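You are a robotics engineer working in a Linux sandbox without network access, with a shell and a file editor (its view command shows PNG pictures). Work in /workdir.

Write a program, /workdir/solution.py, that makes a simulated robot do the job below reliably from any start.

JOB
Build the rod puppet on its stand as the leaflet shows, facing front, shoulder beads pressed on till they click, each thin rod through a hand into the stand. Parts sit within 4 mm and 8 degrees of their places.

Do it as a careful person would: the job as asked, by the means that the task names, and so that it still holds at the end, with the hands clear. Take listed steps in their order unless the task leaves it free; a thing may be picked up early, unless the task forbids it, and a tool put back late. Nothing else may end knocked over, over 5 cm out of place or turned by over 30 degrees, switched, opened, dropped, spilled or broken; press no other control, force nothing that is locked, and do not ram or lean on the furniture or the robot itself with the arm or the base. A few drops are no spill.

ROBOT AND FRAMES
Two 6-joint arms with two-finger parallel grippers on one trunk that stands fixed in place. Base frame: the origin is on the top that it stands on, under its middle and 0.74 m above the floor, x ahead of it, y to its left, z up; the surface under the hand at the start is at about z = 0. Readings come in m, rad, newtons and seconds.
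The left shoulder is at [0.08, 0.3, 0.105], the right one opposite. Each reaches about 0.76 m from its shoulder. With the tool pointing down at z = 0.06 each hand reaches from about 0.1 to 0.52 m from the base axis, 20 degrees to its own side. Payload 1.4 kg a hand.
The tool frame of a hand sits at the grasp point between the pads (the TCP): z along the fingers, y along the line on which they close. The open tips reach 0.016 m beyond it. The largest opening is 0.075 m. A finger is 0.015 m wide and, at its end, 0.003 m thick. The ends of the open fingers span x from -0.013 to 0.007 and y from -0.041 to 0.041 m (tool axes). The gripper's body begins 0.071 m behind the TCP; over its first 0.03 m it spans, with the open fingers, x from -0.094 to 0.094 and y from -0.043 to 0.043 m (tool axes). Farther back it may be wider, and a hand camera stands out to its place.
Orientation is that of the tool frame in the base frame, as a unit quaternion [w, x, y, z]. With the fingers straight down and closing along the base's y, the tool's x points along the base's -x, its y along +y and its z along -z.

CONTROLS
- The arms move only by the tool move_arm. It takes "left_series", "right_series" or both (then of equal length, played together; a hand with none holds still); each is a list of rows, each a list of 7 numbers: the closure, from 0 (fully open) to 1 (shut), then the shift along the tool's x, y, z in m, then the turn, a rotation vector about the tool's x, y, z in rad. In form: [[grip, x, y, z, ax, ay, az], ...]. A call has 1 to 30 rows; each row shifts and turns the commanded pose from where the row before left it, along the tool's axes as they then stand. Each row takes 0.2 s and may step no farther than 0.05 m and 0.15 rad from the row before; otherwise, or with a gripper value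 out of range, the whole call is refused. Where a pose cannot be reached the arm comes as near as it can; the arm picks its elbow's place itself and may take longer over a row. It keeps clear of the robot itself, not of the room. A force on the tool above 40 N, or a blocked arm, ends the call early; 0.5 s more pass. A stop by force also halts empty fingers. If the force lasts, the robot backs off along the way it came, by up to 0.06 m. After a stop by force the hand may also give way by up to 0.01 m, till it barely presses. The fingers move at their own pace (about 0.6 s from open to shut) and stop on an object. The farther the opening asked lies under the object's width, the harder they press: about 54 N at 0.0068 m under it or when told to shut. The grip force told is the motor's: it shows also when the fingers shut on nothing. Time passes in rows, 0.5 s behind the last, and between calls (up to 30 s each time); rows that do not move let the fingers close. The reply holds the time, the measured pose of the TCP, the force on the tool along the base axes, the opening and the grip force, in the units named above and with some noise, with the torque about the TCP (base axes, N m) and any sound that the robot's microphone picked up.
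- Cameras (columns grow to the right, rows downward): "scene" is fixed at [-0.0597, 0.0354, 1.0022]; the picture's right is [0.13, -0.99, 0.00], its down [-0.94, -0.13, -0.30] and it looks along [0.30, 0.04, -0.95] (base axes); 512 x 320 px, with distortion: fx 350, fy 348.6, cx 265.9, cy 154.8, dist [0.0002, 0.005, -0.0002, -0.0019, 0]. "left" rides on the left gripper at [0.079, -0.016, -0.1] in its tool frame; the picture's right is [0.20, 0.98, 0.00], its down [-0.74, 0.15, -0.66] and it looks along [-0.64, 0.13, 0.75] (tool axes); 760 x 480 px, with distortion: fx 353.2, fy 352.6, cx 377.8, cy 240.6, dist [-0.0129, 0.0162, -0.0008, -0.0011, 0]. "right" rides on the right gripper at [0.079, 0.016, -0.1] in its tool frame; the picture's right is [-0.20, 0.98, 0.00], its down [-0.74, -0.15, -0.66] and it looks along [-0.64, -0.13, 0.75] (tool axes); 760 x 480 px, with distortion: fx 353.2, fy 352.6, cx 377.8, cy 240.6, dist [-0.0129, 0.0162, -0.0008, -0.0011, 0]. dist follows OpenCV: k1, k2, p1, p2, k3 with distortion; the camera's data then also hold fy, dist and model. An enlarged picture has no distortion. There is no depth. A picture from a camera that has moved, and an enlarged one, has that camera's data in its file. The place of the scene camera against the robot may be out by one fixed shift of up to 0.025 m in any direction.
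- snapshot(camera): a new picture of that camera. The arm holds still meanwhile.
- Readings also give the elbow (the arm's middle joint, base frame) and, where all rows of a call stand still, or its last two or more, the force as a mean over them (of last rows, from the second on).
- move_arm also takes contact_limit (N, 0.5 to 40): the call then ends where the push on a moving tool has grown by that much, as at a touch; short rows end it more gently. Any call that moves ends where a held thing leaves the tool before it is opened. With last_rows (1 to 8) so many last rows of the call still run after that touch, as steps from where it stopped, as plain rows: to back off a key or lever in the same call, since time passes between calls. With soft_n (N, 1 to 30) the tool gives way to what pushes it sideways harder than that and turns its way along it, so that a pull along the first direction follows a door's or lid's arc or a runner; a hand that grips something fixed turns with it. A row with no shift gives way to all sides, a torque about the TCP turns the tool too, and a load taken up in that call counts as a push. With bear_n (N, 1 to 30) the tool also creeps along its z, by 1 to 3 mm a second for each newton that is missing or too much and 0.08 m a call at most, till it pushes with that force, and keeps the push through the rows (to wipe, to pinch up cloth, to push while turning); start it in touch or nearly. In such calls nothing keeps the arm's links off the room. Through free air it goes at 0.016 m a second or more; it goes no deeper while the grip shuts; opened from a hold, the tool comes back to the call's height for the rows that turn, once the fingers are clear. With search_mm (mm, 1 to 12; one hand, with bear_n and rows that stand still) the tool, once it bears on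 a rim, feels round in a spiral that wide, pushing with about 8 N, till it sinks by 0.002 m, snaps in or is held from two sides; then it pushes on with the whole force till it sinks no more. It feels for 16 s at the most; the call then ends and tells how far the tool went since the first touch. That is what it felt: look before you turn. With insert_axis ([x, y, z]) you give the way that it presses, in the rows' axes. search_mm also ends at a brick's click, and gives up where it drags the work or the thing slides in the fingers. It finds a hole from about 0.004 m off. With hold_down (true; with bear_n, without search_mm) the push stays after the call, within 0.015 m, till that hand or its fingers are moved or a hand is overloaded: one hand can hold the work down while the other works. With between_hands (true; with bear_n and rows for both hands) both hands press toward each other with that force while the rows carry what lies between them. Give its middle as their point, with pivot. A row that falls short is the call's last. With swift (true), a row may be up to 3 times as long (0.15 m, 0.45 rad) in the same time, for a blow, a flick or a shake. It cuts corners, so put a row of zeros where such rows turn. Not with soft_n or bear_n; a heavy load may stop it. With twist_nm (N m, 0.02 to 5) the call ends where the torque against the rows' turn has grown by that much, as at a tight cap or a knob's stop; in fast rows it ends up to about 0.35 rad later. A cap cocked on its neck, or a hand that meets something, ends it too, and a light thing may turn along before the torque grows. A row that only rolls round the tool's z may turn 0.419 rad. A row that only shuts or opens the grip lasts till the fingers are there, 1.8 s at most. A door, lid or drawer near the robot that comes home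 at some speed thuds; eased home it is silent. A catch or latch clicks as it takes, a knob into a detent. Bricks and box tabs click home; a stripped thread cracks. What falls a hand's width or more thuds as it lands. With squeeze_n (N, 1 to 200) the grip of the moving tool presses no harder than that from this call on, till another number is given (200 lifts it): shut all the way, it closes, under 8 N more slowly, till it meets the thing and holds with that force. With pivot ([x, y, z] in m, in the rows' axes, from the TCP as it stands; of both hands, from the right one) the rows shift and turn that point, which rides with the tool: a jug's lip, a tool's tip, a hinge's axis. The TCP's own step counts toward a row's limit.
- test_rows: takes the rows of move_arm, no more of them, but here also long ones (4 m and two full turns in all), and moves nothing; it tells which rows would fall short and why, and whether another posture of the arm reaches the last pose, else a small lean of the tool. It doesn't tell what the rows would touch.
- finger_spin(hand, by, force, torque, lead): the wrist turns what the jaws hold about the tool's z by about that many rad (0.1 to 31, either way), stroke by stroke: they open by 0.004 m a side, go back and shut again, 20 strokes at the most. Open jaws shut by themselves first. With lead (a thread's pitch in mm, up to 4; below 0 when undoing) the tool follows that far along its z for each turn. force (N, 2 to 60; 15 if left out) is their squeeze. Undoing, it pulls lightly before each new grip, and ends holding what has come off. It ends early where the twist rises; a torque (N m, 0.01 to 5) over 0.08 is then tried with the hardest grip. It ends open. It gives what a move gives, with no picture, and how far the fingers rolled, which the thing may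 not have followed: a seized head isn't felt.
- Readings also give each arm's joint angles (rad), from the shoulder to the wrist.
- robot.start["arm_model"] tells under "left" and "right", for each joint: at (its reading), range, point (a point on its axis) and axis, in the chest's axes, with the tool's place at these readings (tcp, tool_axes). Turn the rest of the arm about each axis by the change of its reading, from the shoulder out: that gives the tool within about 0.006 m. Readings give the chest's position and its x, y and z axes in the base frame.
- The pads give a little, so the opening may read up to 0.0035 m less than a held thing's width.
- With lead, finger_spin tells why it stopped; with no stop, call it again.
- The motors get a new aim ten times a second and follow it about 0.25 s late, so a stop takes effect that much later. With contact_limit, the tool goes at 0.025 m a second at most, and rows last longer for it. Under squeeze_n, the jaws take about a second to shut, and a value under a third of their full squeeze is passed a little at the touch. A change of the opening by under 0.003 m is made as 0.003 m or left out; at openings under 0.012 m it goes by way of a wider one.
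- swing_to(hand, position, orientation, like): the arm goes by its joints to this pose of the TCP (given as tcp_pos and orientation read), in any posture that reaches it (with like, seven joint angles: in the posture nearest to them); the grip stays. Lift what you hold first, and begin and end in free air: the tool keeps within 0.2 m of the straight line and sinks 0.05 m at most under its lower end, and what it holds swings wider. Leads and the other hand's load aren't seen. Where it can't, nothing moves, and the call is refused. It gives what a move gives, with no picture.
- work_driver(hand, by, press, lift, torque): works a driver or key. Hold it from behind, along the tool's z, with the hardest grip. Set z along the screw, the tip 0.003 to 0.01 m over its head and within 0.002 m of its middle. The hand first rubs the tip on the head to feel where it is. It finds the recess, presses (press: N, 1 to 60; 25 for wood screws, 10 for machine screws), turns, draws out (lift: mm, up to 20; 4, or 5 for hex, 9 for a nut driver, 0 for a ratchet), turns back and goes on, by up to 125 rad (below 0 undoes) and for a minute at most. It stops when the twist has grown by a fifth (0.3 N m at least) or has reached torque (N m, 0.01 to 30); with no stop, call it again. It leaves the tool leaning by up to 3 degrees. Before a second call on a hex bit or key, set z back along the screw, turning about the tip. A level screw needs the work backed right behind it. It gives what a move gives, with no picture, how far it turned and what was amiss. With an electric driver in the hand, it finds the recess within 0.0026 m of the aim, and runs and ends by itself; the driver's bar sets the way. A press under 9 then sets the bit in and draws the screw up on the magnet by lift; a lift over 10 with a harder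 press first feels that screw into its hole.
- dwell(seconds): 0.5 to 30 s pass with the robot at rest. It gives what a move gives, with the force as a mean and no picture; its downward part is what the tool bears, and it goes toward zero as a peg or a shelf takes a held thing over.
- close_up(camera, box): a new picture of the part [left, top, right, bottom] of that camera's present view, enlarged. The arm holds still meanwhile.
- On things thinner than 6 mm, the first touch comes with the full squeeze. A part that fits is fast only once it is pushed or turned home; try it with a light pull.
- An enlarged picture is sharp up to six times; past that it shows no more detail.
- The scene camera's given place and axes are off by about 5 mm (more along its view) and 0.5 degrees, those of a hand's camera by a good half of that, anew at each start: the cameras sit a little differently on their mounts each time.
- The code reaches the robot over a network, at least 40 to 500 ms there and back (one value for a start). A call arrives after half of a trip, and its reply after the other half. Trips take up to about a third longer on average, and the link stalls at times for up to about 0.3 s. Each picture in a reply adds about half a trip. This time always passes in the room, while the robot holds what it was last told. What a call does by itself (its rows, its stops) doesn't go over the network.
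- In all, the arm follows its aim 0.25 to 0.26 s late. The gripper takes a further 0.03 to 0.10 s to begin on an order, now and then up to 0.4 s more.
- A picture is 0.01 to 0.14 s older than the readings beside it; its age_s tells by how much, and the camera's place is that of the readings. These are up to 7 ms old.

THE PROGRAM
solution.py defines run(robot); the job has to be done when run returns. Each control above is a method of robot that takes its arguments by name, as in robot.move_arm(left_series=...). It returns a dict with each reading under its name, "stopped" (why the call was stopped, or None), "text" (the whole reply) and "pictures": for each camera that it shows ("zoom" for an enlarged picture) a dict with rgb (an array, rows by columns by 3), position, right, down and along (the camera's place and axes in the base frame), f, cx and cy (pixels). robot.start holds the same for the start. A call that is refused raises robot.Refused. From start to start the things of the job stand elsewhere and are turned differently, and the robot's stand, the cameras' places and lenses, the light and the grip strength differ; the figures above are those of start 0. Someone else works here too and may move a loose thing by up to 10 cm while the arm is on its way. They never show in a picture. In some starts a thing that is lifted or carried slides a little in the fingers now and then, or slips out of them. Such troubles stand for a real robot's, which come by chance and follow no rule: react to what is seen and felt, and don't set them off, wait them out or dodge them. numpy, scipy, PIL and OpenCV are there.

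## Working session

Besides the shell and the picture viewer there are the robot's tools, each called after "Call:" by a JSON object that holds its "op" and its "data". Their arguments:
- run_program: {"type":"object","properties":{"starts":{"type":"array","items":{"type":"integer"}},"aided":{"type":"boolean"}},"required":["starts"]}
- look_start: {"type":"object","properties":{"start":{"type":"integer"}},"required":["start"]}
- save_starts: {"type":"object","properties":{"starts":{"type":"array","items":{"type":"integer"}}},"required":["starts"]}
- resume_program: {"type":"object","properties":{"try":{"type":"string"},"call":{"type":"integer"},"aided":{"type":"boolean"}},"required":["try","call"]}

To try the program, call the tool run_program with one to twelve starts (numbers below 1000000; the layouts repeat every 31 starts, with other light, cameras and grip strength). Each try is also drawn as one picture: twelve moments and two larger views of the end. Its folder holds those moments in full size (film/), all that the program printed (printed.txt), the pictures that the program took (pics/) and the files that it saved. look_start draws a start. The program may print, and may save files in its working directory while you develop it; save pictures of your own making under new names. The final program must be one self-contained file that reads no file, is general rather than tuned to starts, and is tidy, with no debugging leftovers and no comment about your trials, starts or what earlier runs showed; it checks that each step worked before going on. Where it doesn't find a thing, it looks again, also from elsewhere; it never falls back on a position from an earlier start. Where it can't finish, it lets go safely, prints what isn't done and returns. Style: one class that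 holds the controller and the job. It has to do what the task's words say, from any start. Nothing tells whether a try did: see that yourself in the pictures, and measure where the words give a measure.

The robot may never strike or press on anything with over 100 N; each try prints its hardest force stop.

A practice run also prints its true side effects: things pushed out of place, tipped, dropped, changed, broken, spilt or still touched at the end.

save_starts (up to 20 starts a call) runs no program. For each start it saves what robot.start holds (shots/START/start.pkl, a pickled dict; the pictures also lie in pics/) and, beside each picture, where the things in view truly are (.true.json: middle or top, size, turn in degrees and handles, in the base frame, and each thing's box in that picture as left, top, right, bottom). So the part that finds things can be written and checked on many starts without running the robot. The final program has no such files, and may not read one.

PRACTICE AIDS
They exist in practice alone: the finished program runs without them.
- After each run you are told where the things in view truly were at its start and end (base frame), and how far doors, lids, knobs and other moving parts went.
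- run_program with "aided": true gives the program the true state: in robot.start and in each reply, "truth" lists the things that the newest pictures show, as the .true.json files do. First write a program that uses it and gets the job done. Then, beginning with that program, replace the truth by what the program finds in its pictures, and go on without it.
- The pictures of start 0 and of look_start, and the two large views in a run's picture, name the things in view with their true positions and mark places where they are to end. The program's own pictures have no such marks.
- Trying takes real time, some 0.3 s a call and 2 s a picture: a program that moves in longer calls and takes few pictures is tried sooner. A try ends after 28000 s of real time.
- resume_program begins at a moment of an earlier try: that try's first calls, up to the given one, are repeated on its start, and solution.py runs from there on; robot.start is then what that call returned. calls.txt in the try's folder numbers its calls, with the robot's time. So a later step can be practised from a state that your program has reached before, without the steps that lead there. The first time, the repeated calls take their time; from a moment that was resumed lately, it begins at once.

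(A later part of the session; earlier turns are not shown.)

```bash
cd /workdir; cat src/k_job.py
```

```text
# ---------------------------------------------------------------- the job

# High postures of the left arm, close to its base, from which its camera overlooks the table.
LOOKOUTS = np.array([(-0.38, -0.5, 1.7, 1.45, 0, 0), (-0.65, -0.3, 1.7, 1.4, 0.5, 1.8), (-0.7, -0.3, 1.6, 1.45, 0.1, 0.7),
                     (-0.2, -0.5, 1.7, 1.4, 0.3, -1.8), (-0.1, -0.5, 1.7, 1.4, -0.3, -1.9), (-0.4, -0.3, 1.5, 1.4, -0.4, -1.7),
                     (-0.7, -0.3, 1.6, 1.4, -0.3, -1.6)])
FOLDED = np.array([0, -0.6, 1.75, 1.45, 0, 0])
LOOSE_PARTS = ["skirt", "torso", "head", "crown", "sash", "collar", "first bead", "second bead"]
COLUMN = ("main rod", "skirt", "sash", "collar")
DETOUR = 3


class Setback(Exception):
    """A step did not work as it should."""


class NoWay(Setback):
    """An arm cannot get where it should; it has not moved."""


class Missing(Setback):
    """A thing is not where it was taken to be."""

    def __init__(self, thing, trouble):
        super().__init__(f"the {thing.kind} {trouble}")
        self.thing = thing


def turned_to(frame, yaw):
    """A nearly upright frame, spun about its own axis to face this way."""
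    return frame @ upright(0, 0, yaw - yaw_of(frame))


def spiral(count):
    """The count-th of some level offsets that spread out evenly from zero."""
    return np.sqrt(max(count, 0)) * np.array([np.cos(2.4 * count), np.sin(2.4 * count), 0])


def entry_height(name):
    """How far above its seat a part first meets the puppet."""
    return 108 if STEPS[name].kind == "thin rod" else STEPS[name].depth


def plan_of(cost, arm, name, grip, start, spot=None, turn=None):
    """A way to take the named thing: to fit it, to stand it on a spot, or to turn a part with it."""
    return Record(cost=cost, arm=arm, name=name, grip=grip, start=start, spot=spot, turn=turn)


class PuppetBuilder:
    def __init__(self, robot):
        self.robot = robot
        self.things, self.room, self.balance = {}, [Record(shape=MAST, pose=np.eye(4), berth=15)], {}
        self.chart, self.chance = np.zeros(MAP_SIZE, np.float32), np.random.default_rng(0)
        self.stored, self.built = {name for parts in HOLDERS.values() for name in parts}, []
        self.arms = [Record(side=side, footing=np.eye(4), offsets=np.zeros(6), calibration=np.zeros(18), mount_spread=4,
                            sightings=[], closure=0.0, held=None, lost=True, hover=0, width=WIDEST, bias=np.zeros(6),
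                            shunned=[], daring=0)
                     for side in SIDES]
        self.clicked = False
        self.take_readings(robot.start)
        for arm in self.arms:
            arm.lens = pinhole(robot.start["pictures"][arm.side])
            arm.mount = arm.given_mount = invert(arm.tool) @ arm.lens.pose
            arm.command, arm.lookouts = arm.joints, LOOKOUTS * np.where([1, 0, 0, 0, 1, 1], SIDES[arm.side], 1)
            arm.rest = arm.lookouts[0]
            arm.turret = Record(shape=TURRET, pose=shift(arm_base(arm.side) * [1, 1, 0]))
        self.scene = self.view_of("scene", robot.start["pictures"]["scene"])
        self.scene.error = 0.5

    # ------------------------------------------------------------ moving

    def take_readings(self, reply):
        for arm in self.arms:
            w, x, y, z = reply[arm.side + "_orientation"]
            tool = pose(Rotation.from_quat([x, y, z, w]).as_matrix(), 1000 * np.array(reply[arm.side + "_tcp_pos"]))
            arm.joints, arm.opening = solve_joints(arm.side, tool), 1000 * reply[arm.side + "_opening"]
            self.correct(arm, np.zeros(3))
        self.clicked |= any(sound in reply["text"].partition("heard:")[2] for sound in ("snap", "click"))
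        return reply

    def other(self, arm):
        return self.arms[arm is self.arms[0]]

    def play(self, arm, postures, slack=0.12):
        """Commands the postures in turn, each in as few rows as will do."""
        path = np.array([arm.command, *postures])
        tools = link_frames(arm.side, path)[3]
        steps = np.array([to_step(invert(a) @ b) for a, b in zip(tools, tools[1:])])
        splits = 1 + np.maximum(length(steps[:, :3]) / 48, length(steps[:, 3:]) / 0.145).astype(int)
        path = [joints for a, b, count in zip(path, path[1:], splits) for joints in np.linspace(a, b, count + 1)[1:]]
        for first in range(0, len(path), 30):
            part = np.array([arm.command, *path[first:first + 30]])
            tools = link_frames(arm.side, part)[3]
            rows = [[arm.closure, *(to_step(invert(a) @ b) / [1000, 1000, 1000, 1, 1, 1]).tolist()]
                    for a, b in zip(tools, tools[1:])]
            reply = self.take_readings(self.robot.move_arm(**{arm.side + "_series": rows}))
            arm.command = part[-1]
            if reply["stopped"] or "out of reach" in reply["text"] or np.abs(arm.command - arm.joints).max() > slack:
                arm.command, arm.lost = arm.joints, True
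                arm.shunned.append(arm.joints)
                raise Setback(f"the {arm.side} arm was stopped")

    def regain(self, arm, q):
        """Commands a posture close by outright. The rows build on the last command, which may have strayed."""
        tool, sign = link_frames(arm.side, q)[3], SIDES[arm.side]
        x, y, z, w = Rotation.from_matrix(tool[:3, :3]).as_quat()
        like = np.array([-sign * q[0], q[1], 0, q[2], q[3], sign * q[4] + np.pi / 2, -sign * q[5]])
        with contextlib.suppress(self.robot.Refused):
            self.take_readings(self.robot.swing_to(hand=arm.side, position=(tool[:3, 3] / 1000).tolist(),
                                                   orientation=[w, x, y, z], like=like.tolist()))
            arm.command, arm.lost, arm.bias = q, False, np.zeros(6)

    def sweep(self, arm, corners, stride=45):
        """Moves by the joints through the postures, easing in and out."""
        corners = np.array([arm.command, *corners])
        far = np.r_[0, np.cumsum(length(np.diff(corners, axis=0) * np.maximum(JOINT_LEVER, 330)))]
        count = int(np.ceil(far[-1] / stride)) + 4
        paces = np.minimum(np.minimum(np.arange(count) + 1, count - np.arange(count)) / 4, 1)
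        self.play(arm, [[np.interp(there, far, angles) for angles in corners.T]
                        for there in np.cumsum([*paces, 0]) / paces.sum() * far[-1]])
        arm.bias = 0.7 * arm.bias

    def glide(self, arm, tool, pace=5.0, learning=0.3):
        """Moves the tool on a straight line, leading each joint by the lag that its friction causes."""
        start, step = arm.joints, to_step(invert(arm.tool) @ tool)
        shares = np.linspace(0, 1, 2 + int(max(length(step[:3]), 150 * length(step[3:])) / pace))
        path = joints_for(arm, np.array([arm.tool @ from_step(step * share) for share in shares]))
        if joint_room(path).min() < min(-0.02, joint_room(start) - 0.005):
            raise NoWay(f"the {arm.side} arm does not reach that far")
        change = path[-1] - start
        path += np.outer(shares, sparing_change(arm, change, arm.grip[:3, 3] if arm.held else PAD) - change)
        lag, friction = joint_lags(arm, path[-1])
        speeds = np.diff(path, axis=0) * (np.ptp(path, axis=0) > 0.001)
        leads = lag + np.sign(speeds) * friction
        commands = path[1:] + leads + 0.19 * np.clip(speeds, -0.02, 0.02)
        self.play(arm, [start + (lag + 3 * leads[0]) / 4, *commands, commands[-1]])
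        arm.lost = True
        arm.bias = arm.bias + learning * np.clip(path[-1] - arm.joints, -0.008, 0.008) * (speeds[-1] != 0)

    def around(self, *left_out):
        return self.room + [thing for thing in self.things.values() if all(thing is not other for other in left_out)]

    def obstacles(self, arm, *left_out):
        other = self.other(arm)
        return self.around(arm.held, *left_out) + [other.turret] + arm_things(other, other.joints, other.opening)

    def travel(self, arm, goal, also=()):
        """Takes an arm to a posture by a way that keeps clear of everything."""
        things = self.obstacles(arm) + list(also)
        load = apply(arm.grip, thing_balls(arm.held)) if arm.held else ()

        def gap_of(joints, enough):
            return arm_clearance(arm, joints, arm.opening, things, enough, load)

        way = find_way(arm.joints, goal, gap_of, 28) or find_way(arm.joints, goal, gap_of, 13)
        if not way:
            raise NoWay(f"the {arm.side} arm finds no clear way")
        if arm.lost:
            self.regain(arm, arm.joints + joint_lags(arm, arm.joints)[0] - arm.bias)
        (lag, friction), arm.hover = joint_lags(arm, goal), 0
        self.sweep(arm, [*way[:-1], goal + lag + friction * np.tanh((goal - [arm.joints, *way][-2]) / 0.02)])
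        arm.hover = arm.tool[2, 3]

    def withdraw(self, arm):
        """Draws a hand straight up to the height from which it went down."""
        low = arm.tool
        for rise in np.arange(arm.hover - low[2, 3], 5, -25)[::-1]:
            self.glide(arm, shift(rise * UP) @ low, learning=0)

    def park_both(self):
        """Takes both arms to their places of rest, whichever can go first."""
        for arm in self.arms + self.arms[:1]:
            with contextlib.suppress(NoWay):
                if np.abs(arm.joints - arm.rest).max() > 0.05:
                    self.travel(arm, arm.rest)

    def open_to(self, arm, opening):
        arm.closure = float(np.clip(1 - opening / WIDEST, 0, 1))
        self.play(arm, [arm.joints + joint_lags(arm, arm.joints)[0]] * 3)

    # ------------------------------------------------------------ seeing

    def view_of(self, camera, picture):
        view = pinhole(picture)
        view.camera, view.postures = camera, [(arm.joints, arm.opening) for arm in self.arms]
        view.balance = self.balance[camera] if camera in self.balance else table_colour([view])
        return view

    def add_robot(self, view):
        """Notes in a view what the robot itself hides."""
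        view.robot = self.room[:1]
        for arm, posture in zip(self.arms, view.postures):
            view.robot += arm_things(arm, *posture)
            if arm.side == view.camera:
                view.robot[-1].pose = view.pose @ invert(arm.mount)
        grid = pixel_grid(view, 8)
        hidden = hit_things(view.robot, view.pose[:3, 3], sight_lines(view, grid).reshape(-1, 3))[2] >= 0
        view.unhidden = 1 - hidden.reshape(grid.shape[:2]).astype(np.float32)
        return view

    def locate(self, arm, view):
        """Places a hand camera's view by the table's grain where that shows, else by the arm's joints."""
        view.pose = tool_at(arm, view.joints) @ arm.mount
        view.located = locate_view(view, self.chart, (8, 3) if len(arm.sightings) > 6 else (70, 10, 3))
        view.error = 0.3 if view.located else 1.2
        if view.located:
            view.sighting = Record(**{**vars(view), "rgb": None})
            arm.sightings.append(view.sighting)
            calibrate(arm)
            self.trim(arm, view)

    def trim(self, arm, view):
        """Takes out what is left of the tool's error near a located view, as far as that view can be trusted."""
        tool = invert(arm.mount)[:3, 3]
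        slopes = view.pose[:3, :3] @ np.c_[np.eye(3), np.cross(np.eye(3), tool).T]
        trust = np.linalg.inv(np.eye(3) + slopes @ view.doubt @ slopes.T / 0.4 ** 2)
        self.correct(arm, trust @ (apply(view.pose, tool) - tool_at(arm, view.joints)[:3, 3]))

    def correct(self, arm, error):
        """Notes that an arm, with its load, lies this far from where it was taken to be."""
        arm.footing = shift(error) @ arm.footing
        arm.tool = tool_at(arm, arm.joints)
        if arm.held:
            arm.held.pose = arm.tool @ arm.grip

    def snapshot(self, arm):
        view = self.view_of(arm.side, self.robot.snapshot(camera=arm.side)["pictures"][arm.side])
        view.joints = arm.joints
        self.locate(arm, view)
        return self.add_robot(view)

    def enlarge(self, view, pixel, zoom):
        half = np.array(view.size) / zoom / 2
        pixel = np.clip(pixel, half, view.size - half)
        reply = self.robot.close_up(camera=view.camera, box=[int(round(v)) for v in (*(pixel - half), *(pixel + half))])
        part = self.view_of(view.camera, reply["pictures"]["zoom"])
        part.pose, part.error = view.pose, view.error
        return self.add_robot(part)

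    def scan_table(self):
        """Enlarged views of the scene camera that together cover the table before the robot."""
        self.scene.rgb = self.robot.snapshot(camera="scene")["pictures"]["scene"]["rgb"]
        zoom = np.clip(1.2 * length(self.scene.pose[:3, 3] - (300, 0, 0)) / self.scene.f, 2, 6)
        grid = pixel_grid(self.scene, 2)
        near = (np.abs(on_level(self.scene, grid)[..., :2] - TABLE_MIDDLE) < TABLE_REACH).all(-1)
        pixels = grid[ndimage.binary_opening(near & (likeness(self.scene, grid, TABLE) > 0.3))]
        tile = 0.96 * np.array(self.scene.size) / zoom
        tiles, counts = np.unique((pixels - pixels.min(0)) // tile, axis=0, return_counts=True)
        return [self.enlarge(self.scene, pixels.min(0) + (index + 0.5) * tile, zoom)
                for index in tiles[counts * 4 > 0.06 * tile.prod()]]

    def level_scene(self):
        """Corrects the scene camera's tilt and height, so that the hands' views agree best with its map."""
        given = self.scene.pose
        sightings = [(s, s.pose, on_level(s, s.pixels), project(self.scene, s.places))
                     for arm in self.arms for s in arm.sightings]

        def errors(change):
            tilt = rotation([change[0] / 1000, change[1] / 1000, 0])
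            self.scene.pose, gaps = pose(tilt @ given[:3, :3], given[:3, 3] + change[2] * UP), [change / 10]
            for sighting, first, places, pixels in sightings:
                sighting.places = on_level(self.scene, pixels)
                sighting.pose = shift((sighting.places - places).mean(0)) @ first
                gaps.append(np.arcsinh(solve_view(sighting, sighting.pose, 30).ravel() / 0.4))
            return np.concatenate(gaps + [calibrate(arm) for arm in self.arms if arm.sightings])

        change = np.zeros(3)
        for _ in range(2):
            gaps = errors(change)
            change -= np.linalg.lstsq(np.array([errors(change + step) - gaps for step in 2 * np.eye(3)]).T / 2, gaps)[0]
        errors(change)

    def survey(self):
        """Raises both arms, maps the table and calibrates the arms against that map. Gives the views."""
        for arm in self.arms:
            self.sweep(arm, [arm.joints - [0, 0.6, 0, 0, 0, 0]])
            self.regain(arm, arm.joints)
            self.sweep(arm, arm.lookouts[:1])
        tiles, views = self.scan_table(), []
        self.balance["scene"] = table_colour(tiles)
        for tile in tiles:
            tile.balance = self.balance["scene"]
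            extend_map(self.chart, tile, 0.3)
        for arm in self.arms:
            seen = []
            for lookout in np.roll(arm.lookouts, -1, 0):
< truncated lines 287-734 >
...ngs[name]
        change, thing.pose = yaw - yaw_of(thing.pose), turned_to(self.seat_of(name), yaw)
        for child in self.built:
            if STEPS[child].parent == name:
                self.note_heading(child, yaw_of(self.things[child].pose) + change)

    def try_fitted(self, name, views, frame, doubt):
        """A part of the puppet as the views show it near a pose, with its merit."""
        riders = [self.things[n] for n in self.built if STEPS[n].parent == name == "torso"]
        seen = thing_at("beaded torso" if len(riders) == 4 else STEPS[name].kind, frame, doubt)
        others = self.around(self.things[name], *riders)
        fit([seen], views, others)
        seen.merit = seen.support * colour_match(seen, views, others)
        return seen

    def line_up(self, name, views):
        """Shifts the views to suit the stand or a fitted part. Sees how far that part, and what bears it, has turned."""
        thing = self.things[name]
        if name in POSTS:
            self.line_up("torso", views)
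        if name in STEPS and thing.kind not in ROUND:
            for view in views:
                align(view, [self.things[n] for n in self.built if n in (*COLUMN, STEPS[name].parent)], self.around())
            seen = self.try_fitted(name, views, thing.pose, doubt_of((1, 1, 0.5), (1, 1, 10)))
            if seen.support > 0.3 and seen.doubt[5, 5] < 0.04 ** 2:
                self.note_heading(name, yaw_of(seen.pose))
        for view in views:
            align(view, [thing], self.around())

    def measure(self, arm, name, mouth, depth, wanted):
        """Sees the held thing against the mouth (a point of the named thing) that it is to enter. Gives the frame there."""
        parent, thing = self.things[name], arm.held
        path = joints_for(arm, np.array([shift(-down * UP) @ arm.tool for down in np.linspace(0, depth + HOVER, 4)]))
        swept = [part for joints in path[joint_room(path) > -0.5] for part in arm_things(arm, joints, WIDEST)]
        spots = [(parent, apply(parent.pose, mouth), 18), (thing, thing.pose[:3, 3], foot_radius(thing.kind) + 16)]
        views = self.observe(spots, 55, wanted, [self.other(arm)], swept)
        self.line_up(name, views)
        known = parent.pose
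        try:
            parent.doubt = doubt_of(0.3, 0.1) if name == "stand" else doubt_of((1, 1, 0.4), (0.7, 0.7, 3), shift(mouth))
            self.fit_held(arm, views, 3, [parent])
            seen = parent.pose @ shift(mouth)
        finally:
            parent.pose = known
        if parent.support < 0.2:
            raise Setback(f"the {name} is not seen")
        frame = pose(seen[:3, :3], apply(known, mouth))
        thing.pose, pads = frame @ invert(seen) @ thing.pose, apply(invert(arm.grip), PAD)
        error = apply(thing.pose, pads) - apply(arm.tool, PAD)
        arm.grip = invert(shift(error) @ arm.tool) @ thing.pose
        self.correct(arm, error)
        return frame

    def engage(self, arm, name, mouth, yaw, depth):
        """Brings the held thing's foot a little way into, or onto, the named thing's mouth. Gives the frame there."""
        misses = 0
        for _ in range(12):
            frame = turned_to(self.measure(arm, name, mouth, depth, 0.62 * 0.8 ** misses), yaw)
            foot = apply(invert(frame), arm.held.pose[:3, 3])
            if foot[2] < -3.7 and length(foot[:2]) < 1.5:
                return frame
            if not 2 < foot[2] < 12 or length(foot[:2]) > 5:
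                if foot[2] < 2:
                    self.glide(arm, shift((6 - foot[2]) * UP) @ arm.tool)
                self.carry(arm, frame, 8)
                continue
            frame = frame @ shift(0.7 * spiral(misses - 1))
            for _ in range(4):
                foot = self.carry(arm, frame, 3, 2.5)
                if length(foot[:2]) < 0.7 and foot[2] < 6:
                    break
            if self.enter(arm, frame, foot[2]):
                return frame
            misses += 1
            self.carry(arm, frame, 7, learning=0)
        raise Setback(f"the {arm.held.kind} does not go onto the {name}")

    def enter(self, arm, frame, height):
        """Lowers the held thing in short steps, which press only lightly. Tells whether it got past the mouth."""
        stalls = 0
        while height > -3.7 and stalls < 2:
            before, height = height, self.carry(arm, frame, min(height - 3.5, -2), 2, 0)[2]
            stalls += before - height < 1.2
        return height <= -3.7

    def lower(self, arm, frame, depth):
        """Slides the held thing down a frame's axis, trying other slants where it sticks. Gives the depth reached."""
        reached, slant, stalls = apply(invert(frame), arm.held.pose[:3, 3])[2], np.eye(4), 0
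        while reached > 1 - depth and stalls < 3 + abs(depth) // 15:
            before, aim = reached, max(reached - 14, -depth - 2)
            reached = aim + self.carry(arm, frame @ shift(aim * UP) @ slant, 0, 5, 0)[2]
            if before - reached > 0.3 * (before - aim):
                continue
            if reached < 3.5 - depth:
                break
            stalls += 1
            slant = pose(rotation(0.02 * spiral(stalls - 1)))
            self.carry(arm, frame @ shift((reached + 3) * UP) @ slant, 0, 5, 0)
        return -reached

    def press(self, arm, frame, depth):
        """Presses the held bead down, harder and harder, until it clicks. Tells whether it did.

        The push slants a little towards the main rod, so that the puppet does not lean away from it."""
        inward = unit((self.things["stand"].pose - frame)[:3, 3] * [1, 1, 0])
        home = joints_for(arm, shift(inward) @ frame @ shift(-depth * UP) @ invert(arm.grip))
        if joint_room(home) < -0.02:
            raise NoWay(f"the {arm.side} arm does not reach that far")
        lean = (0.1 * inward - UP) @ point_slopes(arm, home, arm.grip[:3, 3])[:3] / STIFFNESS
        self.clicked, start = False, home + joint_lags(arm, home)[0]
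        with contextlib.suppress(Setback):
            for force in range(4, 37, 4):
                self.play(arm, np.linspace(arm.command, start + force * lean, 3)[1:], slack=1)
                if self.clicked or length(apply(invert(frame), arm.held.pose[:3, 3])[:2]) > 5 + 0.35 * force:
                    break
        with contextlib.suppress(Setback):
            self.play(arm, np.linspace(arm.command, start, 6)[1:])
        return self.clicked

    def thread(self, arm, name, yaw):
        """Passes the held thin rod through the puppet's hand, and leads both to just above the hole in the stand."""
        step = STEPS[name]
        ring = HAND_RING * [1, np.sign(step.seat[1]), 1]
        self.lower(arm, self.engage(arm, step.above, ring, yaw, entry_height(name)), 18)
        foot = apply(invert(self.measure(arm, step.above, ring, entry_height(name), 1.5)), arm.held.pose[:3, 3])
        if foot[2] > -8 or length(foot[:2]) > 6:
            raise Setback(f"the {name} has not gone through the hand")
        self.lower(arm, turned_to(self.seat_of(name), yaw), -step.depth - 11)
        self.note_heading(step.above, yaw_of(self.seat_of(step.above)))

    def mount(self, arm, name):
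        """Puts the held part in its place on the puppet."""
        step = STEPS[name]
        self.look_at_load(arm)
        slack = [(shift(rise * UP) @ invert(arm.grip), arm.width, rise) for rise in (0, 1.5, 3)]
        stroke = self.fitting_strokes(arm, name, grip_table(slack))
        options = [Record(cost=cost, yaw=yaw, drop=drop) for cost, yaw, drop in zip(stroke.costs, stroke.yaws, stroke.drops)]
        best = self.cheapest(options, f"the {name} cannot be fitted as it is held")
        yaw, drop = best.yaw, best.drop
        above = turned_to(self.seat_of(name), yaw) @ shift((entry_height(name) + HOVER) * UP)
        self.travel(arm, joints_for(arm, above @ invert(arm.grip)))
        self.check_grip(arm)
        if step.kind == "thin rod":
            self.thread(arm, name, yaw)
        mouth = step.seat + step.depth * UP
        for _ in range(3):
            frame = self.engage(arm, step.parent, mouth, yaw, step.depth)
            if self.press(arm, frame, step.depth) if step.kind == "bead" else self.lower(arm, frame, step.depth - drop) > 8:
                break
        else:
            raise Setback(f"the {name} does not go home")
        self.note_heading(name, yaw_of(arm.held.pose))
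        self.built.append(name)
        self.let_go(arm, step.depth - drop + HOVER)

    def check_seat(self, name):
        """Sees how a fitted part sits, and notes that: its heading, and whether it leans or has stuck on its way."""
        step, thing = STEPS[name], self.things[name]
        thing.pose = seat = turned_to(self.seat_of(name), yaw_of(thing.pose))
        slim = step.kind == "thin rod"
        point, reach = apply(seat, 110 * UP) if slim else middle_of(thing), max(0.6 * height_of(step.kind), 55)
        for wanted in (0.8, 0.4, 0.2):
            views = self.observe([(part, point, 0.8 * reach) for part in (thing, self.things[step.above])], reach, wanted, self.arms)
            for view in views:
                align(view, [self.things[n] for n in ("stand", *self.built)], self.around())
            self.line_up(step.above, views)
            best = None
            for height in np.arange(0, step.depth + 4, 6):
                trial = self.try_fitted(name, views, seat @ shift(height * UP), doubt_of((0.7, 0.7, 2), (1 + slim, 1 + slim, 10)))
                trial.merit -= 0.08 * (height > 0)
                best = trial if not best or trial.merit > best.merit else best
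                if best.merit > 0.45:
                    break
            height = (best.pose - seat)[2, 3]
            if best.merit > 0.2 and (height < 3 or wanted < 0.8):
                self.note_heading(name, yaw_of(best.pose))
                if slim:
                    thing.pose = pose(swing(UP, apply(best.pose, 115 * UP) - seat[:3, 3]), seat[:3, 3])
                thing.pose = thing.pose @ shift(height * (height >= 3 and step.kind != "bead") * UP)
                return
        raise Missing(thing, "does not sit in its place")

    def turn(self, plan, height=0):
        """Leads a part along its plan's path, this high above it, then down onto its seat, and lets go."""
        arm, turn = plan.arm, plan.turn
        self.pick(plan)
        path = shift(apply(arm.held.pose - plan.start, apply(plan.grip.tool, PAD))) @ turn.path
        for frame in [*path, path[-1]]:
            self.carry(arm, frame, height + 0.5, 5)
        if height > 2:
            self.lower(arm, path[-1] @ shift(height * UP), height)
        if turn.name in self.built:
            self.note_heading(turn.name, turn.heading)
        self.let_go(arm, approach_height(arm.held.kind) + height)

    def settle(self, name):
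        """Turns, rights and lowers a fitted part until it sits as it should. Tells whether that was needed."""
        thing = self.things[name]
        for attempt in range(6):
            self.check_seat(name)
            off = invert(self.seat_of(name)) @ thing.pose
            turned = 0 if thing.kind in ROUND else abs(yaw_of(off)) / (0.2 if name in POSTS else 0.06)
            if max(turned, length(off[:2, 2]) / 0.03) < 1 + 0.2 * attempt and off[2, 3] < 3 + attempt:
                return attempt > 0
            self.park_both()
            self.turn(self.plan_turn(name), off[2, 3])
        raise Setback(f"the {name} does not sit as it should")

    def fetch(self, name):
        """Takes a part up or, if no arm could then fit it, does something that makes this easier."""
        self.park_both()
        self.take_stock()
        plan = self.plan(name)
        if plan.turn:
            return self.turn(plan)
        self.pick(plan)
        self.stored.discard(name)
        self.lift(plan.arm)
        if plan.spot is not None:
            self.stand_down(plan.arm, plan.spot)

    def add_part(self, name):
        """Does whatever a part still needs in order to sit in its place."""
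        for _ in range(6):
            if name in self.built:
                return self.settle(name)
            if not any(arm.held for arm in self.arms):
                self.fetch(name)
            for arm in self.arms:
                if arm.held:
                    self.mount(arm, name)
        raise Setback(f"no arm gets hold of the {name} in a way that suits")

    def recover(self, setback):
        """Gets the hands clear after a setback. A loose part stays in the hand that holds it."""
        if isinstance(setback, Missing):
            self.forget(setback.thing)
        for arm in self.arms:
            with contextlib.suppress(Setback):
                if any(arm.held is self.things.get(name, False) for name in [*self.built, *self.stored]):
                    arm.held = None
                if not arm.held and arm.closure == 1:
                    self.open_to(arm, opening_for(arm.width))
                if joint_room(arm.joints) < -0.3:
                    self.regain(arm, arm.rest)
                self.withdraw(arm)

    def persist(self, action, *arguments):
        """Takes up an action again after each setback, a few times."""
        for _ in range(6):
            try:
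                return action(*arguments)
            except Setback as setback:
                self.recover(setback)
        return action(*arguments)

    def look_around(self):
        views = self.survey()
        self.lay_out_room(views)
        self.seek([*HOLDERS, *LOOSE_PARTS], views)
        self.face_torso(views)

    def build(self):
        for name in STEPS:
            for arm in self.arms:
                arm.daring = 0
            if name in ("collar", "first thin rod"):
                self.persist(self.settle, "torso")
            if name not in self.built:
                self.persist(self.add_part, name)
        for _ in range(3):
            if not any([self.persist(self.add_part, name) for name in ("first thin rod", "second thin rod", "head", "crown")]):
                break

    def clear_hands(self):
        """Stands down whatever a hand still holds, and takes both hands away from the work."""
        for arm in self.arms:
            spots = self.free_spots(arm.held) if arm.held else []
            if len(spots):
                strokes = self.table_strokes(arm, arm.held, spots, grip_table([(shift(3 * UP) @ invert(arm.grip), arm.width, 0)]))
                with contextlib.suppress(Setback):
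                    self.stand_down(arm, strokes.poses[strokes.costs.argmin(), 0])
        self.persist(self.park_both)

    def run(self):
        try:
            self.look_around()
            self.build()
        except Setback as setback:
            print(f"Not finished: {setback}. Not fitted:", ", ".join(n for n in STEPS if n not in self.built) or "nothing")
            self.recover(setback)
        with contextlib.suppress(Setback):
            self.clear_hands()


def run(robot):
    PuppetBuilder(robot).run()
```

```bash
cd /workdir; sed -n 285,520p src/k_job.py
```

```text
            seen = []
            for lookout in np.roll(arm.lookouts, -1, 0):
                self.sweep(arm, [lookout])
                seen.append(self.snapshot(arm))
            self.balance[arm.side] = table_colour(seen)
            mount = find_fingertips(seen, arm.given_mount, arm.opening)
            if mount is not None:
                arm.given_mount, arm.mount_spread = mount, 0.1
            views += [(arm, view) for view in seen]
        self.level_scene()
        self.chart[:] = 0
        for tile in tiles:
            tile.pose = self.scene.pose
            extend_map(self.chart, tile, 0.3)
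        views.sort(key=lambda entry: -len(entry[1].pixels) * entry[1].located)
        for arm, view in 2 * views:
            view.balance = self.balance[arm.side]
            if view.located:
                arm.sightings = [s for s in arm.sightings if s is not view.sighting]
            self.locate(arm, view)
            if view.located:
                extend_map(self.chart, view, 0.6)
        if min(len(arm.sightings) for arm in self.arms) < 3:
            raise Setback("a hand's camera does not find its place on the table")
        return [self.add_robot(view) for view in tiles + [view for _, view in views]]

    def outlook(self, camera, postures, point, reach):
        """What an enlarged picture of a point's surroundings would be like, with the arms in these postures."""
        robot = [part for arm, joints in zip(self.arms, postures) for part in arm_things(arm, joints, arm.opening)]
        view = Record(**{**vars(self.scene), "robot": robot})
        for arm, joints in zip(self.arms, postures):
            if arm.side == camera:
                vars(view).update(vars(arm.lens), camera=camera, error=1.2, pose=tool_at(arm, joints) @ arm.mount)
        zoom = np.clip(view.size[1] / (2 * reach) * length(point - view.pose[:3, 3]) / view.f, 1.5, 6)
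        half = np.array(view.size) / zoom / 2
        pixel = np.clip(project(view, point), half, view.size - half)
        return Record(**{**vars(view), "f": view.f * zoom, "centre": (view.centre - pixel + half) * zoom,
                         "order": (view, pixel, zoom)})

    def observe(self, spots, reach, wanted, scouts, also=()):
        """Enlarged views that show some spots (thing, point, radius) well enough. The scouts may move to get them."""
        others, views, known = self.around(), [], np.zeros((len(spots), 3, 3))
        point = np.mean([at for _, at, _ in spots], 0)

        def option(camera, joints=None):
            postures = [joints if arm.side == camera and joints is not None else arm.joints for arm in self.arms]
            view = self.outlook(camera, postures, point, reach)
            gain = np.array([edge_knowledge(thing, view, others, at, radius) for thing, at, radius in spots])
            return Record(camera=camera, joints=joints, order=view.order, gain=gain)

        def take(choice):
            views.append(self.enlarge(*choice.order))
            known[:] += choice.gain

        for choice in sorted(map(option, [*SIDES, "scene"]), key=lambda choice: vagueness(choice.gain)):
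            if vagueness(known) > 0.6 * wanted and vagueness(known + choice.gain) < 0.88 * vagueness(known):
                take(choice)
        for _ in range(2):
            if vagueness(known) < wanted:
                break
            choices = []
            for arm in scouts:
                postures = viewpoints(arm, point, self.obstacles(arm) + list(also), 0.7, self.chance)
                choices += [(arm, option(arm.side, joints)) for joints in postures[:120:2 * len(scouts)]]
            choices.sort(key=lambda entry: vagueness(known + entry[1].gain) + 0.01 * length(entry[1].joints - entry[0].joints))
            for arm, choice in choices[:4]:
                with contextlib.suppress(NoWay):
                    self.travel(arm, choice.joints)
                    take(option(arm.side))
                    break
        return views

    # ------------------------------------------------------------ finding

    def free_room(self, places):
        """How far places on the table lie from everything known, and from the border of the working area."""
        points = np.c_[np.reshape(places, (-1, 2)), np.full(len(places), 10)]
        things = self.around() + [arm.turret for arm in self.arms]
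        gaps = np.min([gap_to_shape(thing.shape, apply(invert(thing.pose), points)) for thing in things], 0)
        if "stand" not in self.things:
            return np.minimum(gaps, 350 - length(points[:, :2] - TABLE_MIDDLE))
        local = apply(invert(self.things["stand"].pose), points)[:, :2]
        return np.minimum(gaps, np.minimum(local - WORK_LOW, WORK_HIGH - local).min(1))

    def find(self, name, views):
        """Looks for a thing on the table in the views and notes it. Gives the likeliest fit, good enough or not."""
        kind, others, best = STEPS[name].kind if name in STEPS else name, self.around(), None
        enough = 0.22 if name in STEPS else 0.4
        frames = likely_poses(kind, np.eye(4), views, TABLE_MIDDLE, TABLE_REACH, 60)
        rooms = self.free_room([frame[:2, 3] for frame in frames])
        for frame in [frame for frame, room in zip(frames, rooms) if room > 5][:4 if name in STEPS else 10]:
            trial = try_pose(kind, frame, views, others, self.stored)
            best = trial if not best or trial.merit > best.merit else best
            if best.merit > enough + 0.12:
                break
        if best and best.merit > enough:
            self.things[name], parts = best, contents(best, self.stored)
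            self.things.update(parts)
            fit(list(parts.values()), best_views(views, middle_of(best), 6), self.around())
        return best

    def lay_out_room(self, views):
        """Finds the stand, notes what is fixed around it, and picks a place of rest for each arm."""
        for arm in self.arms:
            arm.turret.pose = arm.footing @ arm.turret.pose
        self.seek(["stand"], views)
        stand = self.things["stand"].pose
        self.room += [Record(shape=shape([], [solid]), pose=stand) for solid in SURROUNDINGS]
        self.room.append(thing_at("leaflet", stand @ shift(LEAFLET_FOOT)))
        for arm in self.arms:
            postures = FOLDED + np.outer(np.linspace(-1.3, 1.3, 27), np.eye(6)[0])
            far = np.minimum(length(tool_at(arm, postures)[:, :2, 3] - stand[:2, 3]), 280)
            gaps = arm_clearance(arm, postures, WIDEST, self.room, 50)
            arm.rest = postures[np.argmax(far + 10 * gaps - 60 * np.abs(postures[:, 0] - 0.7 * SIDES[arm.side]))]

    def explore(self, views, hunches):
        """New views, from high up, of the places of the hunches, or else of what the views so far show least."""
        points = np.array(list(itertools.product(range(0, 660, 30), range(-690, 700, 30), [10])), float)
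        near = np.min([length(points - arm_base(side)) for side in SIDES], 0) < 560
        points = np.array(hunches) if hunches else points[near & (self.free_room(points[:, :2]) > 10)]
        others = self.around()

        def shown(view):
            lines = points - view.pose[:3, 3]
            free = hit_things(others + view.robot, view.pose[:3, 3], unit(lines))[0] > length(lines)
            return free * inside(view, project(view, points), 15) * np.minimum(view.f / length(lines), 1.2) ** 2

        need = np.exp(-sum(map(shown, views), np.zeros(len(points))))
        tallest = 70 if "main rod" in self.things else 180
        unknown = [Record(shape=shape([], [box((130, 900), (-900, 900), (0, tallest), GREY)]), pose=np.eye(4))]
        choices = []
        for point in self.chance.choice(points, 6, p=need / need.sum()):
            arm = self.arms[int(point[1] < 0)]
            for joints in viewpoints(arm, point, self.obstacles(arm) + unknown, 3, self.chance)[:60:3]:
                view = self.outlook(arm.side, [joints if a is arm else a.joints for a in self.arms], point, 100).order[0]
                choices.append((need @ shown(view), arm, joints))
        for _, arm, joints in sorted(choices, key=lambda choice: -choice[0])[:5]:
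            with contextlib.suppress(NoWay):
                self.travel(arm, joints, unknown)
                view = self.snapshot(arm)
                if view.located:
                    extend_map(self.chart, view, 0.6)
                return [view] + [self.enlarge(view, project(view, hunch), 2) for hunch in hunches]
        return []

    def seek(self, names, views):
        """Finds the things, looking closer and from elsewhere for as long as some are missing."""
        checked = []
        for turn in range(14):
            fits = {name: self.find(name, views) for name in names}
            names = [name for name in names if name not in self.things]
            if not names:
                return
            hunches = [middle_of(fits[name]) for name in names if fits[name] and fits[name].merit > 0.08]
            hunches = [hunch for hunch in hunches if turn % 3 < 2 and sum(length(hunch - c) < 20 for c in checked) < 2]
            checked += hunches[:1]
            views += self.explore(views, hunches[:1])
        raise Setback("not found: " + ", ".join(names))

    def face_torso(self, views):
        """Settles which side of the torso is its front."""
        torso = self.things["torso"]
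        mark = chest_mark(torso, views, self.around())
        for _ in range(4):
            if abs(mark) > 1.2:
                break
            arm = self.arms[int(torso.pose[1, 3] < 0)]
            postures = viewpoints(arm, middle_of(torso), self.obstacles(arm), 1, self.chance)
            lines = (tool_at(arm, postures) @ arm.mount)[:, :3, 3] - middle_of(torso)
            self.travel(arm, postures[np.argmax(np.minimum(np.abs(unit(lines) @ torso.pose[:3, 0]), 0.8))])
            view = self.snapshot(arm)
            view = self.enlarge(view, project(view, middle_of(torso)), 2.5)
            align(view, [torso], self.around())
            mark += chest_mark(torso, [view], self.around())
        if mark < 0:
            torso.pose = torso.pose @ upright(0, 0, np.pi)

    def forget(self, thing):
        """Strikes a thing from what is known. A holder and the parts in it go together."""
        names = {name for name, known in self.things.items() if known is thing}
        for holder, parts in HOLDERS.items():
            group = {holder} | self.stored & set(parts)
            names |= group if names & group else set()
        self.things = {name: known for name, known in self.things.items() if name not in names}
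        self.built = [name for name in self.built if name not in names]

    def take_stock(self):
        """Looks whether the loose things are still where they were, and finds those that are not."""
        scene = self.add_robot(self.view_of("scene", self.robot.snapshot(camera="scene")["pictures"]["scene"]))
        scene.pose, scene.error = self.scene.pose, self.scene.error
        names = [name for name in [*HOLDERS, *LOOSE_PARTS, *ROD_HOLES, *POSTS] if name not in [*self.stored, *self.built]]
        for thing in [self.things[name] for name in names if name in self.things]:
            if bare_share(thing, scene, self.around()) > 0.5:
                view, others = self.enlarge(scene, project(scene, middle_of(thing)), 3.5), self.around(thing)
                if bare_share(thing, view, others) > 0.5 and try_pose(thing.kind, thing.pose, [view], others).merit < 0.15:
                    self.forget(thing)
        missing = [name for name in names if name not in self.things]
        if missing:
            views = self.scan_table() + [self.snapshot(arm) for arm in self.arms]
            self.seek(missing, views)
            if "torso" in missing:
                self.face_torso(views)
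            self.park_both()

    # ------------------------------------------------------------ planning

    def seat_of(self, name):
        """The pose in which a part sits when it is home. Until the collar is on, the arms go by the torso's heading."""
        step, stand = STEPS[name], self.things["stand"].pose
        frame, yaw = self.things[step.parent].pose @ shift(step.seat), yaw_of(stand)
        if name in HAND_HOLES:
            facing = stand if "collar" in self.built else turned_to(stand, yaw_of(frame))
            x, y, _ = apply(facing, HAND_HOLES[name]) - frame[:3, 3]
            yaw = np.arctan2(y, x) - np.arctan2(HAND_RING[1] * np.sign(step.seat[1]), HAND_RING[0])
        return turned_to(frame, yaw)

    def fitting_strokes(self, arm, name, grips):
        """For each grip: the cost of fitting a part with it, the part's yaw, and how far above its seat to let go."""
        step, seat, others = STEPS[name], self.seat_of(name), self.obstacles(arm, self.things[name])
        turns = [0] if step.kind in ROUND else np.arange(-30, 91, 15) if name in POSTS else np.arange(-180, 180, 20)
        turns = np.radians(turns) * (np.sign(step.seat[1]) or 1)
        drops = np.array([0, 3, 6, 10, 16, 24] if step.depth > 80 else [0])
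        options = [best_strokes(arm, step.kind, [seat @ upright(0, 0, turn, drop) for turn in turns], grips,
                                entry_height(name) + HOVER - drop, others) for drop in drops]
        extra = np.add.outer(0.4 * drops, 2.5 * (turns != 0) + 0.5 * np.abs(turns))
        costs = np.concatenate([option.costs for option in options]) + extra.reshape(-1, 1) + grips.cost
        poses = np.concatenate([option.poses for option in options])[costs.argmin(0), np.arange(len(grips))]
        return Record(costs=costs.min(0), drops=drops[costs.argmin(0) // len(turns)], yaws=list(map(yaw_of, poses)))

    def table_strokes(self, arm, thing, frames, grips):
        return best_strokes(arm, thing.kind, frames, grips, approach_height(thing.kind), self.obstacles(arm, thing))

    def free_spots(self, thing):
        """Poses in which a thing could stand freely on the table, mostly within the reach of both arms."""
        places = self.chance.uniform((120, -450), (520, 450), (600, 2))
        spans = np.array([length(places - arm_base(side)[:2]) for side in SIDES])
```

```bash
cd /workdir; sed -n 520,740p src/k_job.py
```

```text
        spans = np.array([length(places - arm_base(side)[:2]) for side in SIDES])
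        merit = np.minimum(self.free_room(places), 90) - 0.2 * np.maximum(spans.max(0) - 400, 0)
        merit[(self.free_room(places) < 50) | (spans.min(0) < 170)] = -np.inf
        spots = [thing.pose[:2, 3]] if thing.pose[2, 3] < 3 else []
        while len(spots) < 12 and np.isfinite(merit.max()):
            spots.append(places[merit.argmax()])
            merit[length(places - spots[-1]) < 60] = -np.inf
        yaws = [0] if thing.kind in ROUND else np.radians(np.arange(0, 360, 30))
        return np.array([upright(*spot, yaw) for spot in spots for yaw in yaws])

    def plan(self, name):
        """How to take a part for fitting or, where that would be awkward, how to make it easier first."""
        thing, grips, plans = self.things[name], grips_of(STEPS[name].kind), []
        takes = [self.table_strokes(arm, thing, [thing.pose], grips) for arm in self.arms]
        fits = [2 * self.fitting_strokes(arm, name, grips).costs for arm in self.arms]
        for arm, take, costs in zip(self.arms, takes, fits):
            k = np.argmin(take.costs[0] + costs)
            plans.append(plan_of(take.costs[0, k] + costs[k], arm, name, grips[k], take.poses[0, k]))

        def costs_from(frames):
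            options = [(arm, np.argsort(costs)[:40 if name in POSTS else 12], costs) for arm, costs in zip(self.arms, fits)]
            return DETOUR + np.min([(self.table_strokes(arm, thing, frames, grips[good]).costs + costs[good]).min(1)
                                    for arm, good, costs in options], 0)

        def costs_with_torso_at(frames):
            heading, costs = yaw_of(self.things["torso"].pose), []
            for frame in frames:
                self.note_heading("torso", yaw_of(frame))
                costs.append(np.min([take.costs[0] + 2 * self.fitting_strokes(arm, name, grips).costs
                                     for arm, take in zip(self.arms, takes)]))
            self.note_heading("torso", heading)
            return DETOUR + np.array(costs)

        least = min(plan.cost for plan in plans)
        if least > np.min(fits) + 3 + DETOUR:
            if name in LOOSE_PARTS:
                plans += self.moving_plans(name, takes, costs_from)
            elif name in POSTS and name in self.stored:
                plans += self.turning_plans(name, thing.pose, (np.pi, -np.pi), costs_from)
        if least > 6 + DETOUR and STEPS[name].parent == "torso":
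            plans += self.turning_plans("torso", self.things["torso"].pose, (1.1, -1.1), costs_with_torso_at)
        return self.cheapest(plans, f"no arm can take the {name}")

    def moving_plans(self, name, takes, onward):
        """Plans to stand a part elsewhere on the table, given the strokes that take it and the onward costs of its poses."""
        thing, grips, plans = self.things[name], grips_of(STEPS[name].kind), []
        spots = self.free_spots(thing)
        rest = onward(spots)
        spots, rest = spots[np.argsort(rest)[:24]], np.sort(rest)[:24]
        for arm, take in zip(self.arms, takes):
            good = np.argsort(take.costs[0] + grips.cost)[:8 if thing.kind in ROUND else 60]
            put = self.table_strokes(arm, thing, spots, grips[good])
            costs = take.costs[0, good] + grips.cost[good] + put.costs + rest[:, None]
            m, k = np.unravel_index(costs.argmin(), costs.shape)
            plans.append(plan_of(costs[m, k], arm, name, grips[good[k]], take.poses[0, good[k]], spot=put.poses[m, k]))
        return plans

    def turning_plans(self, name, seat, ways_round, onward):
        """Plans to turn a part on its seat, by a bead if it bears one, as far as pays given the onward costs of its poses."""
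        part, plans = self.things[name], []
        beads = [n for n in self.built if STEPS[n].kind == "bead" and STEPS[n].parent == name]
        for whole in ways_round:
            turns = np.linspace(0, whole, 2 + int(abs(whole) / 0.3))
            moves = np.array([seat @ upright(0, 0, turn) @ invert(part.pose) for turn in turns])
            rest = onward(moves @ part.pose)
            for arm, handle in itertools.product(self.arms, beads or [name]):
                thing = self.things[handle]
                grips, rise = grips_of(thing.kind, lifting=False), approach_height(thing.kind) + (part.pose - seat)[2, 3]
                strokes = best_strokes(arm, thing.kind, moves @ thing.pose, grips, rise, self.obstacles(arm, thing))
                costs = (np.maximum.accumulate(strokes.costs) + grips.cost + rest[:, None])[1:]
                m, k = np.unravel_index(costs.argmin(), costs.shape)
                start = invert(moves[0]) @ strokes.poses[0, k]
                turn = Record(name=name, path=moves[1:m + 2] @ start, heading=yaw_of(part.pose) + turns[m + 1])
                plans.append(plan_of(costs[m, k], arm, handle, grips[k], start, turn=turn))
        return plans

    def plan_turn(self, name):
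        """How to take a fitted part so as to right it and turn it towards its proper heading."""
        part, seat = self.things[name], self.seat_of(name)
        angle = 0 if part.kind in ROUND else yaw_of(invert(part.pose) @ seat)
        ways_round = [angle, angle - 2 * np.pi * np.sign(angle)][:1 + (abs(angle) > 2.4)]

        def onward(frames):
            left = np.abs([yaw_of(invert(frame) @ seat) for frame in frames]) * (part.kind not in ROUND)
            return 4 * left + 3 * (left > 0.01)

        plans = self.turning_plans(name, turned_to(seat, yaw_of(part.pose)), ways_round, onward)
        return self.cheapest(plans, f"no arm can turn the {name}")

    def cheapest(self, plans, trouble):
        """The best of the plans. Where none will do, later plans may leave smaller margins."""
        plan = min(plans, key=lambda plan: plan.cost)
        if np.isinf(plan.cost):
            for arm in self.arms:
                arm.daring = min(arm.daring + 4, 8)
            raise Setback(trouble)
        return plan

    # ------------------------------------------------------------ handling

    def inspect(self, arm, thing, spot, slide):
        """Sees, with the hand's own camera, exactly where a thing is that has a spot below the hand."""
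        point, others, trials = apply(thing.pose, spot), self.around(thing), []
        view = self.snapshot(arm)
        views = [self.enlarge(view, project(view, point), 1.8)]
        about, tip = invert(thing.pose) @ shift(point), 0.05 if thing.pose[2, 3] < 3 else 0.7
        for wider in (1, 2.5):
            shifts = wider * np.hypot((slide, slide, 0), view.error)
            seen = thing_at(thing.kind, thing.pose, doubt_of(shifts, (tip, tip, 2 + slide * wider), about))
            fit([seen], views, others)
            seen.merit = seen.support * colour_match(seen, views, others) - 0.02 * (wider - 1)
            trials.append(seen)
            if seen.merit > 0.5:
                break
        seen = max(trials, key=lambda trial: trial.merit)
        if seen.merit < 0.15:
            raise Missing(thing, "is not where it was")
        error = (point - apply(seen.pose, spot)) * UP
        thing.pose = shift(error) @ seen.pose
        self.correct(arm, error)

    def pick(self, plan):
        """Closes a hand on a part."""
        thing, arm, tool = self.things[plan.name], plan.arm, plan.grip.tool
        thing.pose, pads = plan.start, apply(tool, PAD)
        arm.width = plan.grip.width
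        self.open_to(arm, opening_for(arm.width))
        self.travel(arm, joints_for(arm, shift(approach_height(thing.kind) * UP) @ thing.pose @ tool))
        self.inspect(arm, thing, pads, 2.5)
        self.glide(arm, shift(0.7 * approach_height(thing.kind) * UP) @ thing.pose @ tool, 8)
        self.glide(arm, shift(8 * UP) @ thing.pose @ tool, 8)
        self.inspect(arm, thing, pads, 1)
        for allowed in (1.1, 1.1, 2, 2.5, 3):
            self.glide(arm, thing.pose @ tool, 3)
            if length((arm.tool - thing.pose @ tool)[:3, 3]) < allowed:
                break
        else:
            arm.shunned.append(arm.joints)
            raise Setback(f"the {arm.side} hand does not get to the {name}")
        self.open_to(arm, 0)
        if not max(arm.width - 7, 2) < arm.opening < arm.width + 5:
            raise Missing(thing, "is not between the fingers")
        grip = invert(arm.tool) @ thing.pose @ shift(pads)
        squared = swing(grip[:3, 2], grip[:3, 2] * [1, 0, 1]) @ grip[:3, :3]
        arm.held = thing
        arm.grip = arm.first_grip = pose(squared, grip[:3, 3] * [1, 0, 1]) @ shift(-pads)

    def lift(self, arm):
        low = arm.tool
        for rise in (12, 24, approach_height(arm.held.kind)):
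            self.glide(arm, shift(rise * UP) @ low, learning=0)
        self.check_grip(arm)

    def check_grip(self, arm):
        if arm.opening < max(arm.width - 12, 2):
            thing, arm.held = arm.held, None
            raise Missing(thing, "has slipped out of the fingers")

    def fit_held(self, arm, views, slide, partners=()):
        """Fits the held thing, and those it is to meet, to the views, allowing that it has slid in the fingers."""
        thing, movers, pads = arm.held, [*partners, arm.held], invert(arm.grip) @ shift(PAD)
        thing.pose = arm.tool @ pose(arm.first_grip[:3, :3], PAD) @ shift(-pads[:3, 3])
        priors, results, shown = [(mover.pose, mover.doubt) for mover in movers], [], 1
        for slip, swivel, price in ((0, 1.5, 0), (3, 6, 0.05), (8, 15, 0.1)):
            for mover, prior in zip(movers, priors):
                mover.pose, mover.doubt = prior
            thing.doubt = (doubt_of((slide + slip, slide, slide + slip), (0.7, swivel, 0.7), pads)
                           + doubt_of(0, (0, 0, 3 + swivel)))
            fit(movers, views, self.around())
            shown = max(shown, thing.shown)
            thing.support *= min(1.4 * thing.shown / shown, 1)
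            results.append((thing.support - price, slip, [dict(vars(mover)) for mover in movers]))
            if results[-1][0] > (0.45 if slip else 0.75):
                break
        _, slid, states = max(results, key=lambda result: result[0])
        for mover, state in zip(movers, states):
            vars(mover).update(state)
        if thing.support < 0.2:
            raise Setback(f"the {thing.kind} is not seen in the hand")
        if slid:
            arm.first_grip = invert(arm.tool) @ thing.pose

    def look_at_load(self, arm):
        self.check_grip(arm)
        outlook = self.outlook(arm.side, [a.joints for a in self.arms], apply(arm.tool, PAD) - 15 * UP, 60)
        self.fit_held(arm, [self.enlarge(*outlook.order)], 1.5)
        arm.grip = invert(arm.tool) @ arm.held.pose

    def carry(self, arm, frame, height, pace=5.0, learning=0.3):
        """Moves the held thing to a height on a frame's axis. Gives where its foot then is in that frame."""
        self.glide(arm, frame @ shift(height * UP) @ invert(arm.grip), pace, learning)
        self.check_grip(arm)
        return apply(invert(frame), arm.held.pose[:3, 3])

    def let_go(self, arm, rise):
        arm.held, low = None, arm.tool
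        self.open_to(arm, opening_for(arm.width))
        self.glide(arm, shift(min(rise, 15) * UP) @ low)
        self.glide(arm, shift(rise * UP) @ low, 10)

    def stand_down(self, arm, spot):
        """Stands the held thing on the table."""
        thing, height = arm.held, approach_height(arm.held.kind)
        self.travel(arm, joints_for(arm, shift(height * UP) @ spot @ invert(arm.grip)))
        self.snapshot(arm)
        self.look_at_load(arm)
        self.carry(arm, spot, 6, 8)
        self.carry(arm, spot, -2, 2.5, 0)
        thing.pose = upright(*thing.pose[:2, 3], yaw_of(thing.pose))
        self.let_go(arm, height)
        self.inspect(arm, thing, thing.shape.middle, 2.5)

    def note_heading(self, name, yaw):
        """Notes that a part sits in its place with this heading; what it bears has turned with it."""
        thing = self.things[name]
        change, thing.pose = yaw - yaw_of(thing.pose), turned_to(self.seat_of(name), yaw)
        for child in self.built:
            if STEPS[child].parent == name:
                self.note_heading(child, yaw_of(self.things[child].pose) + change)

    def try_fitted(self, name, views, frame, doubt):
```

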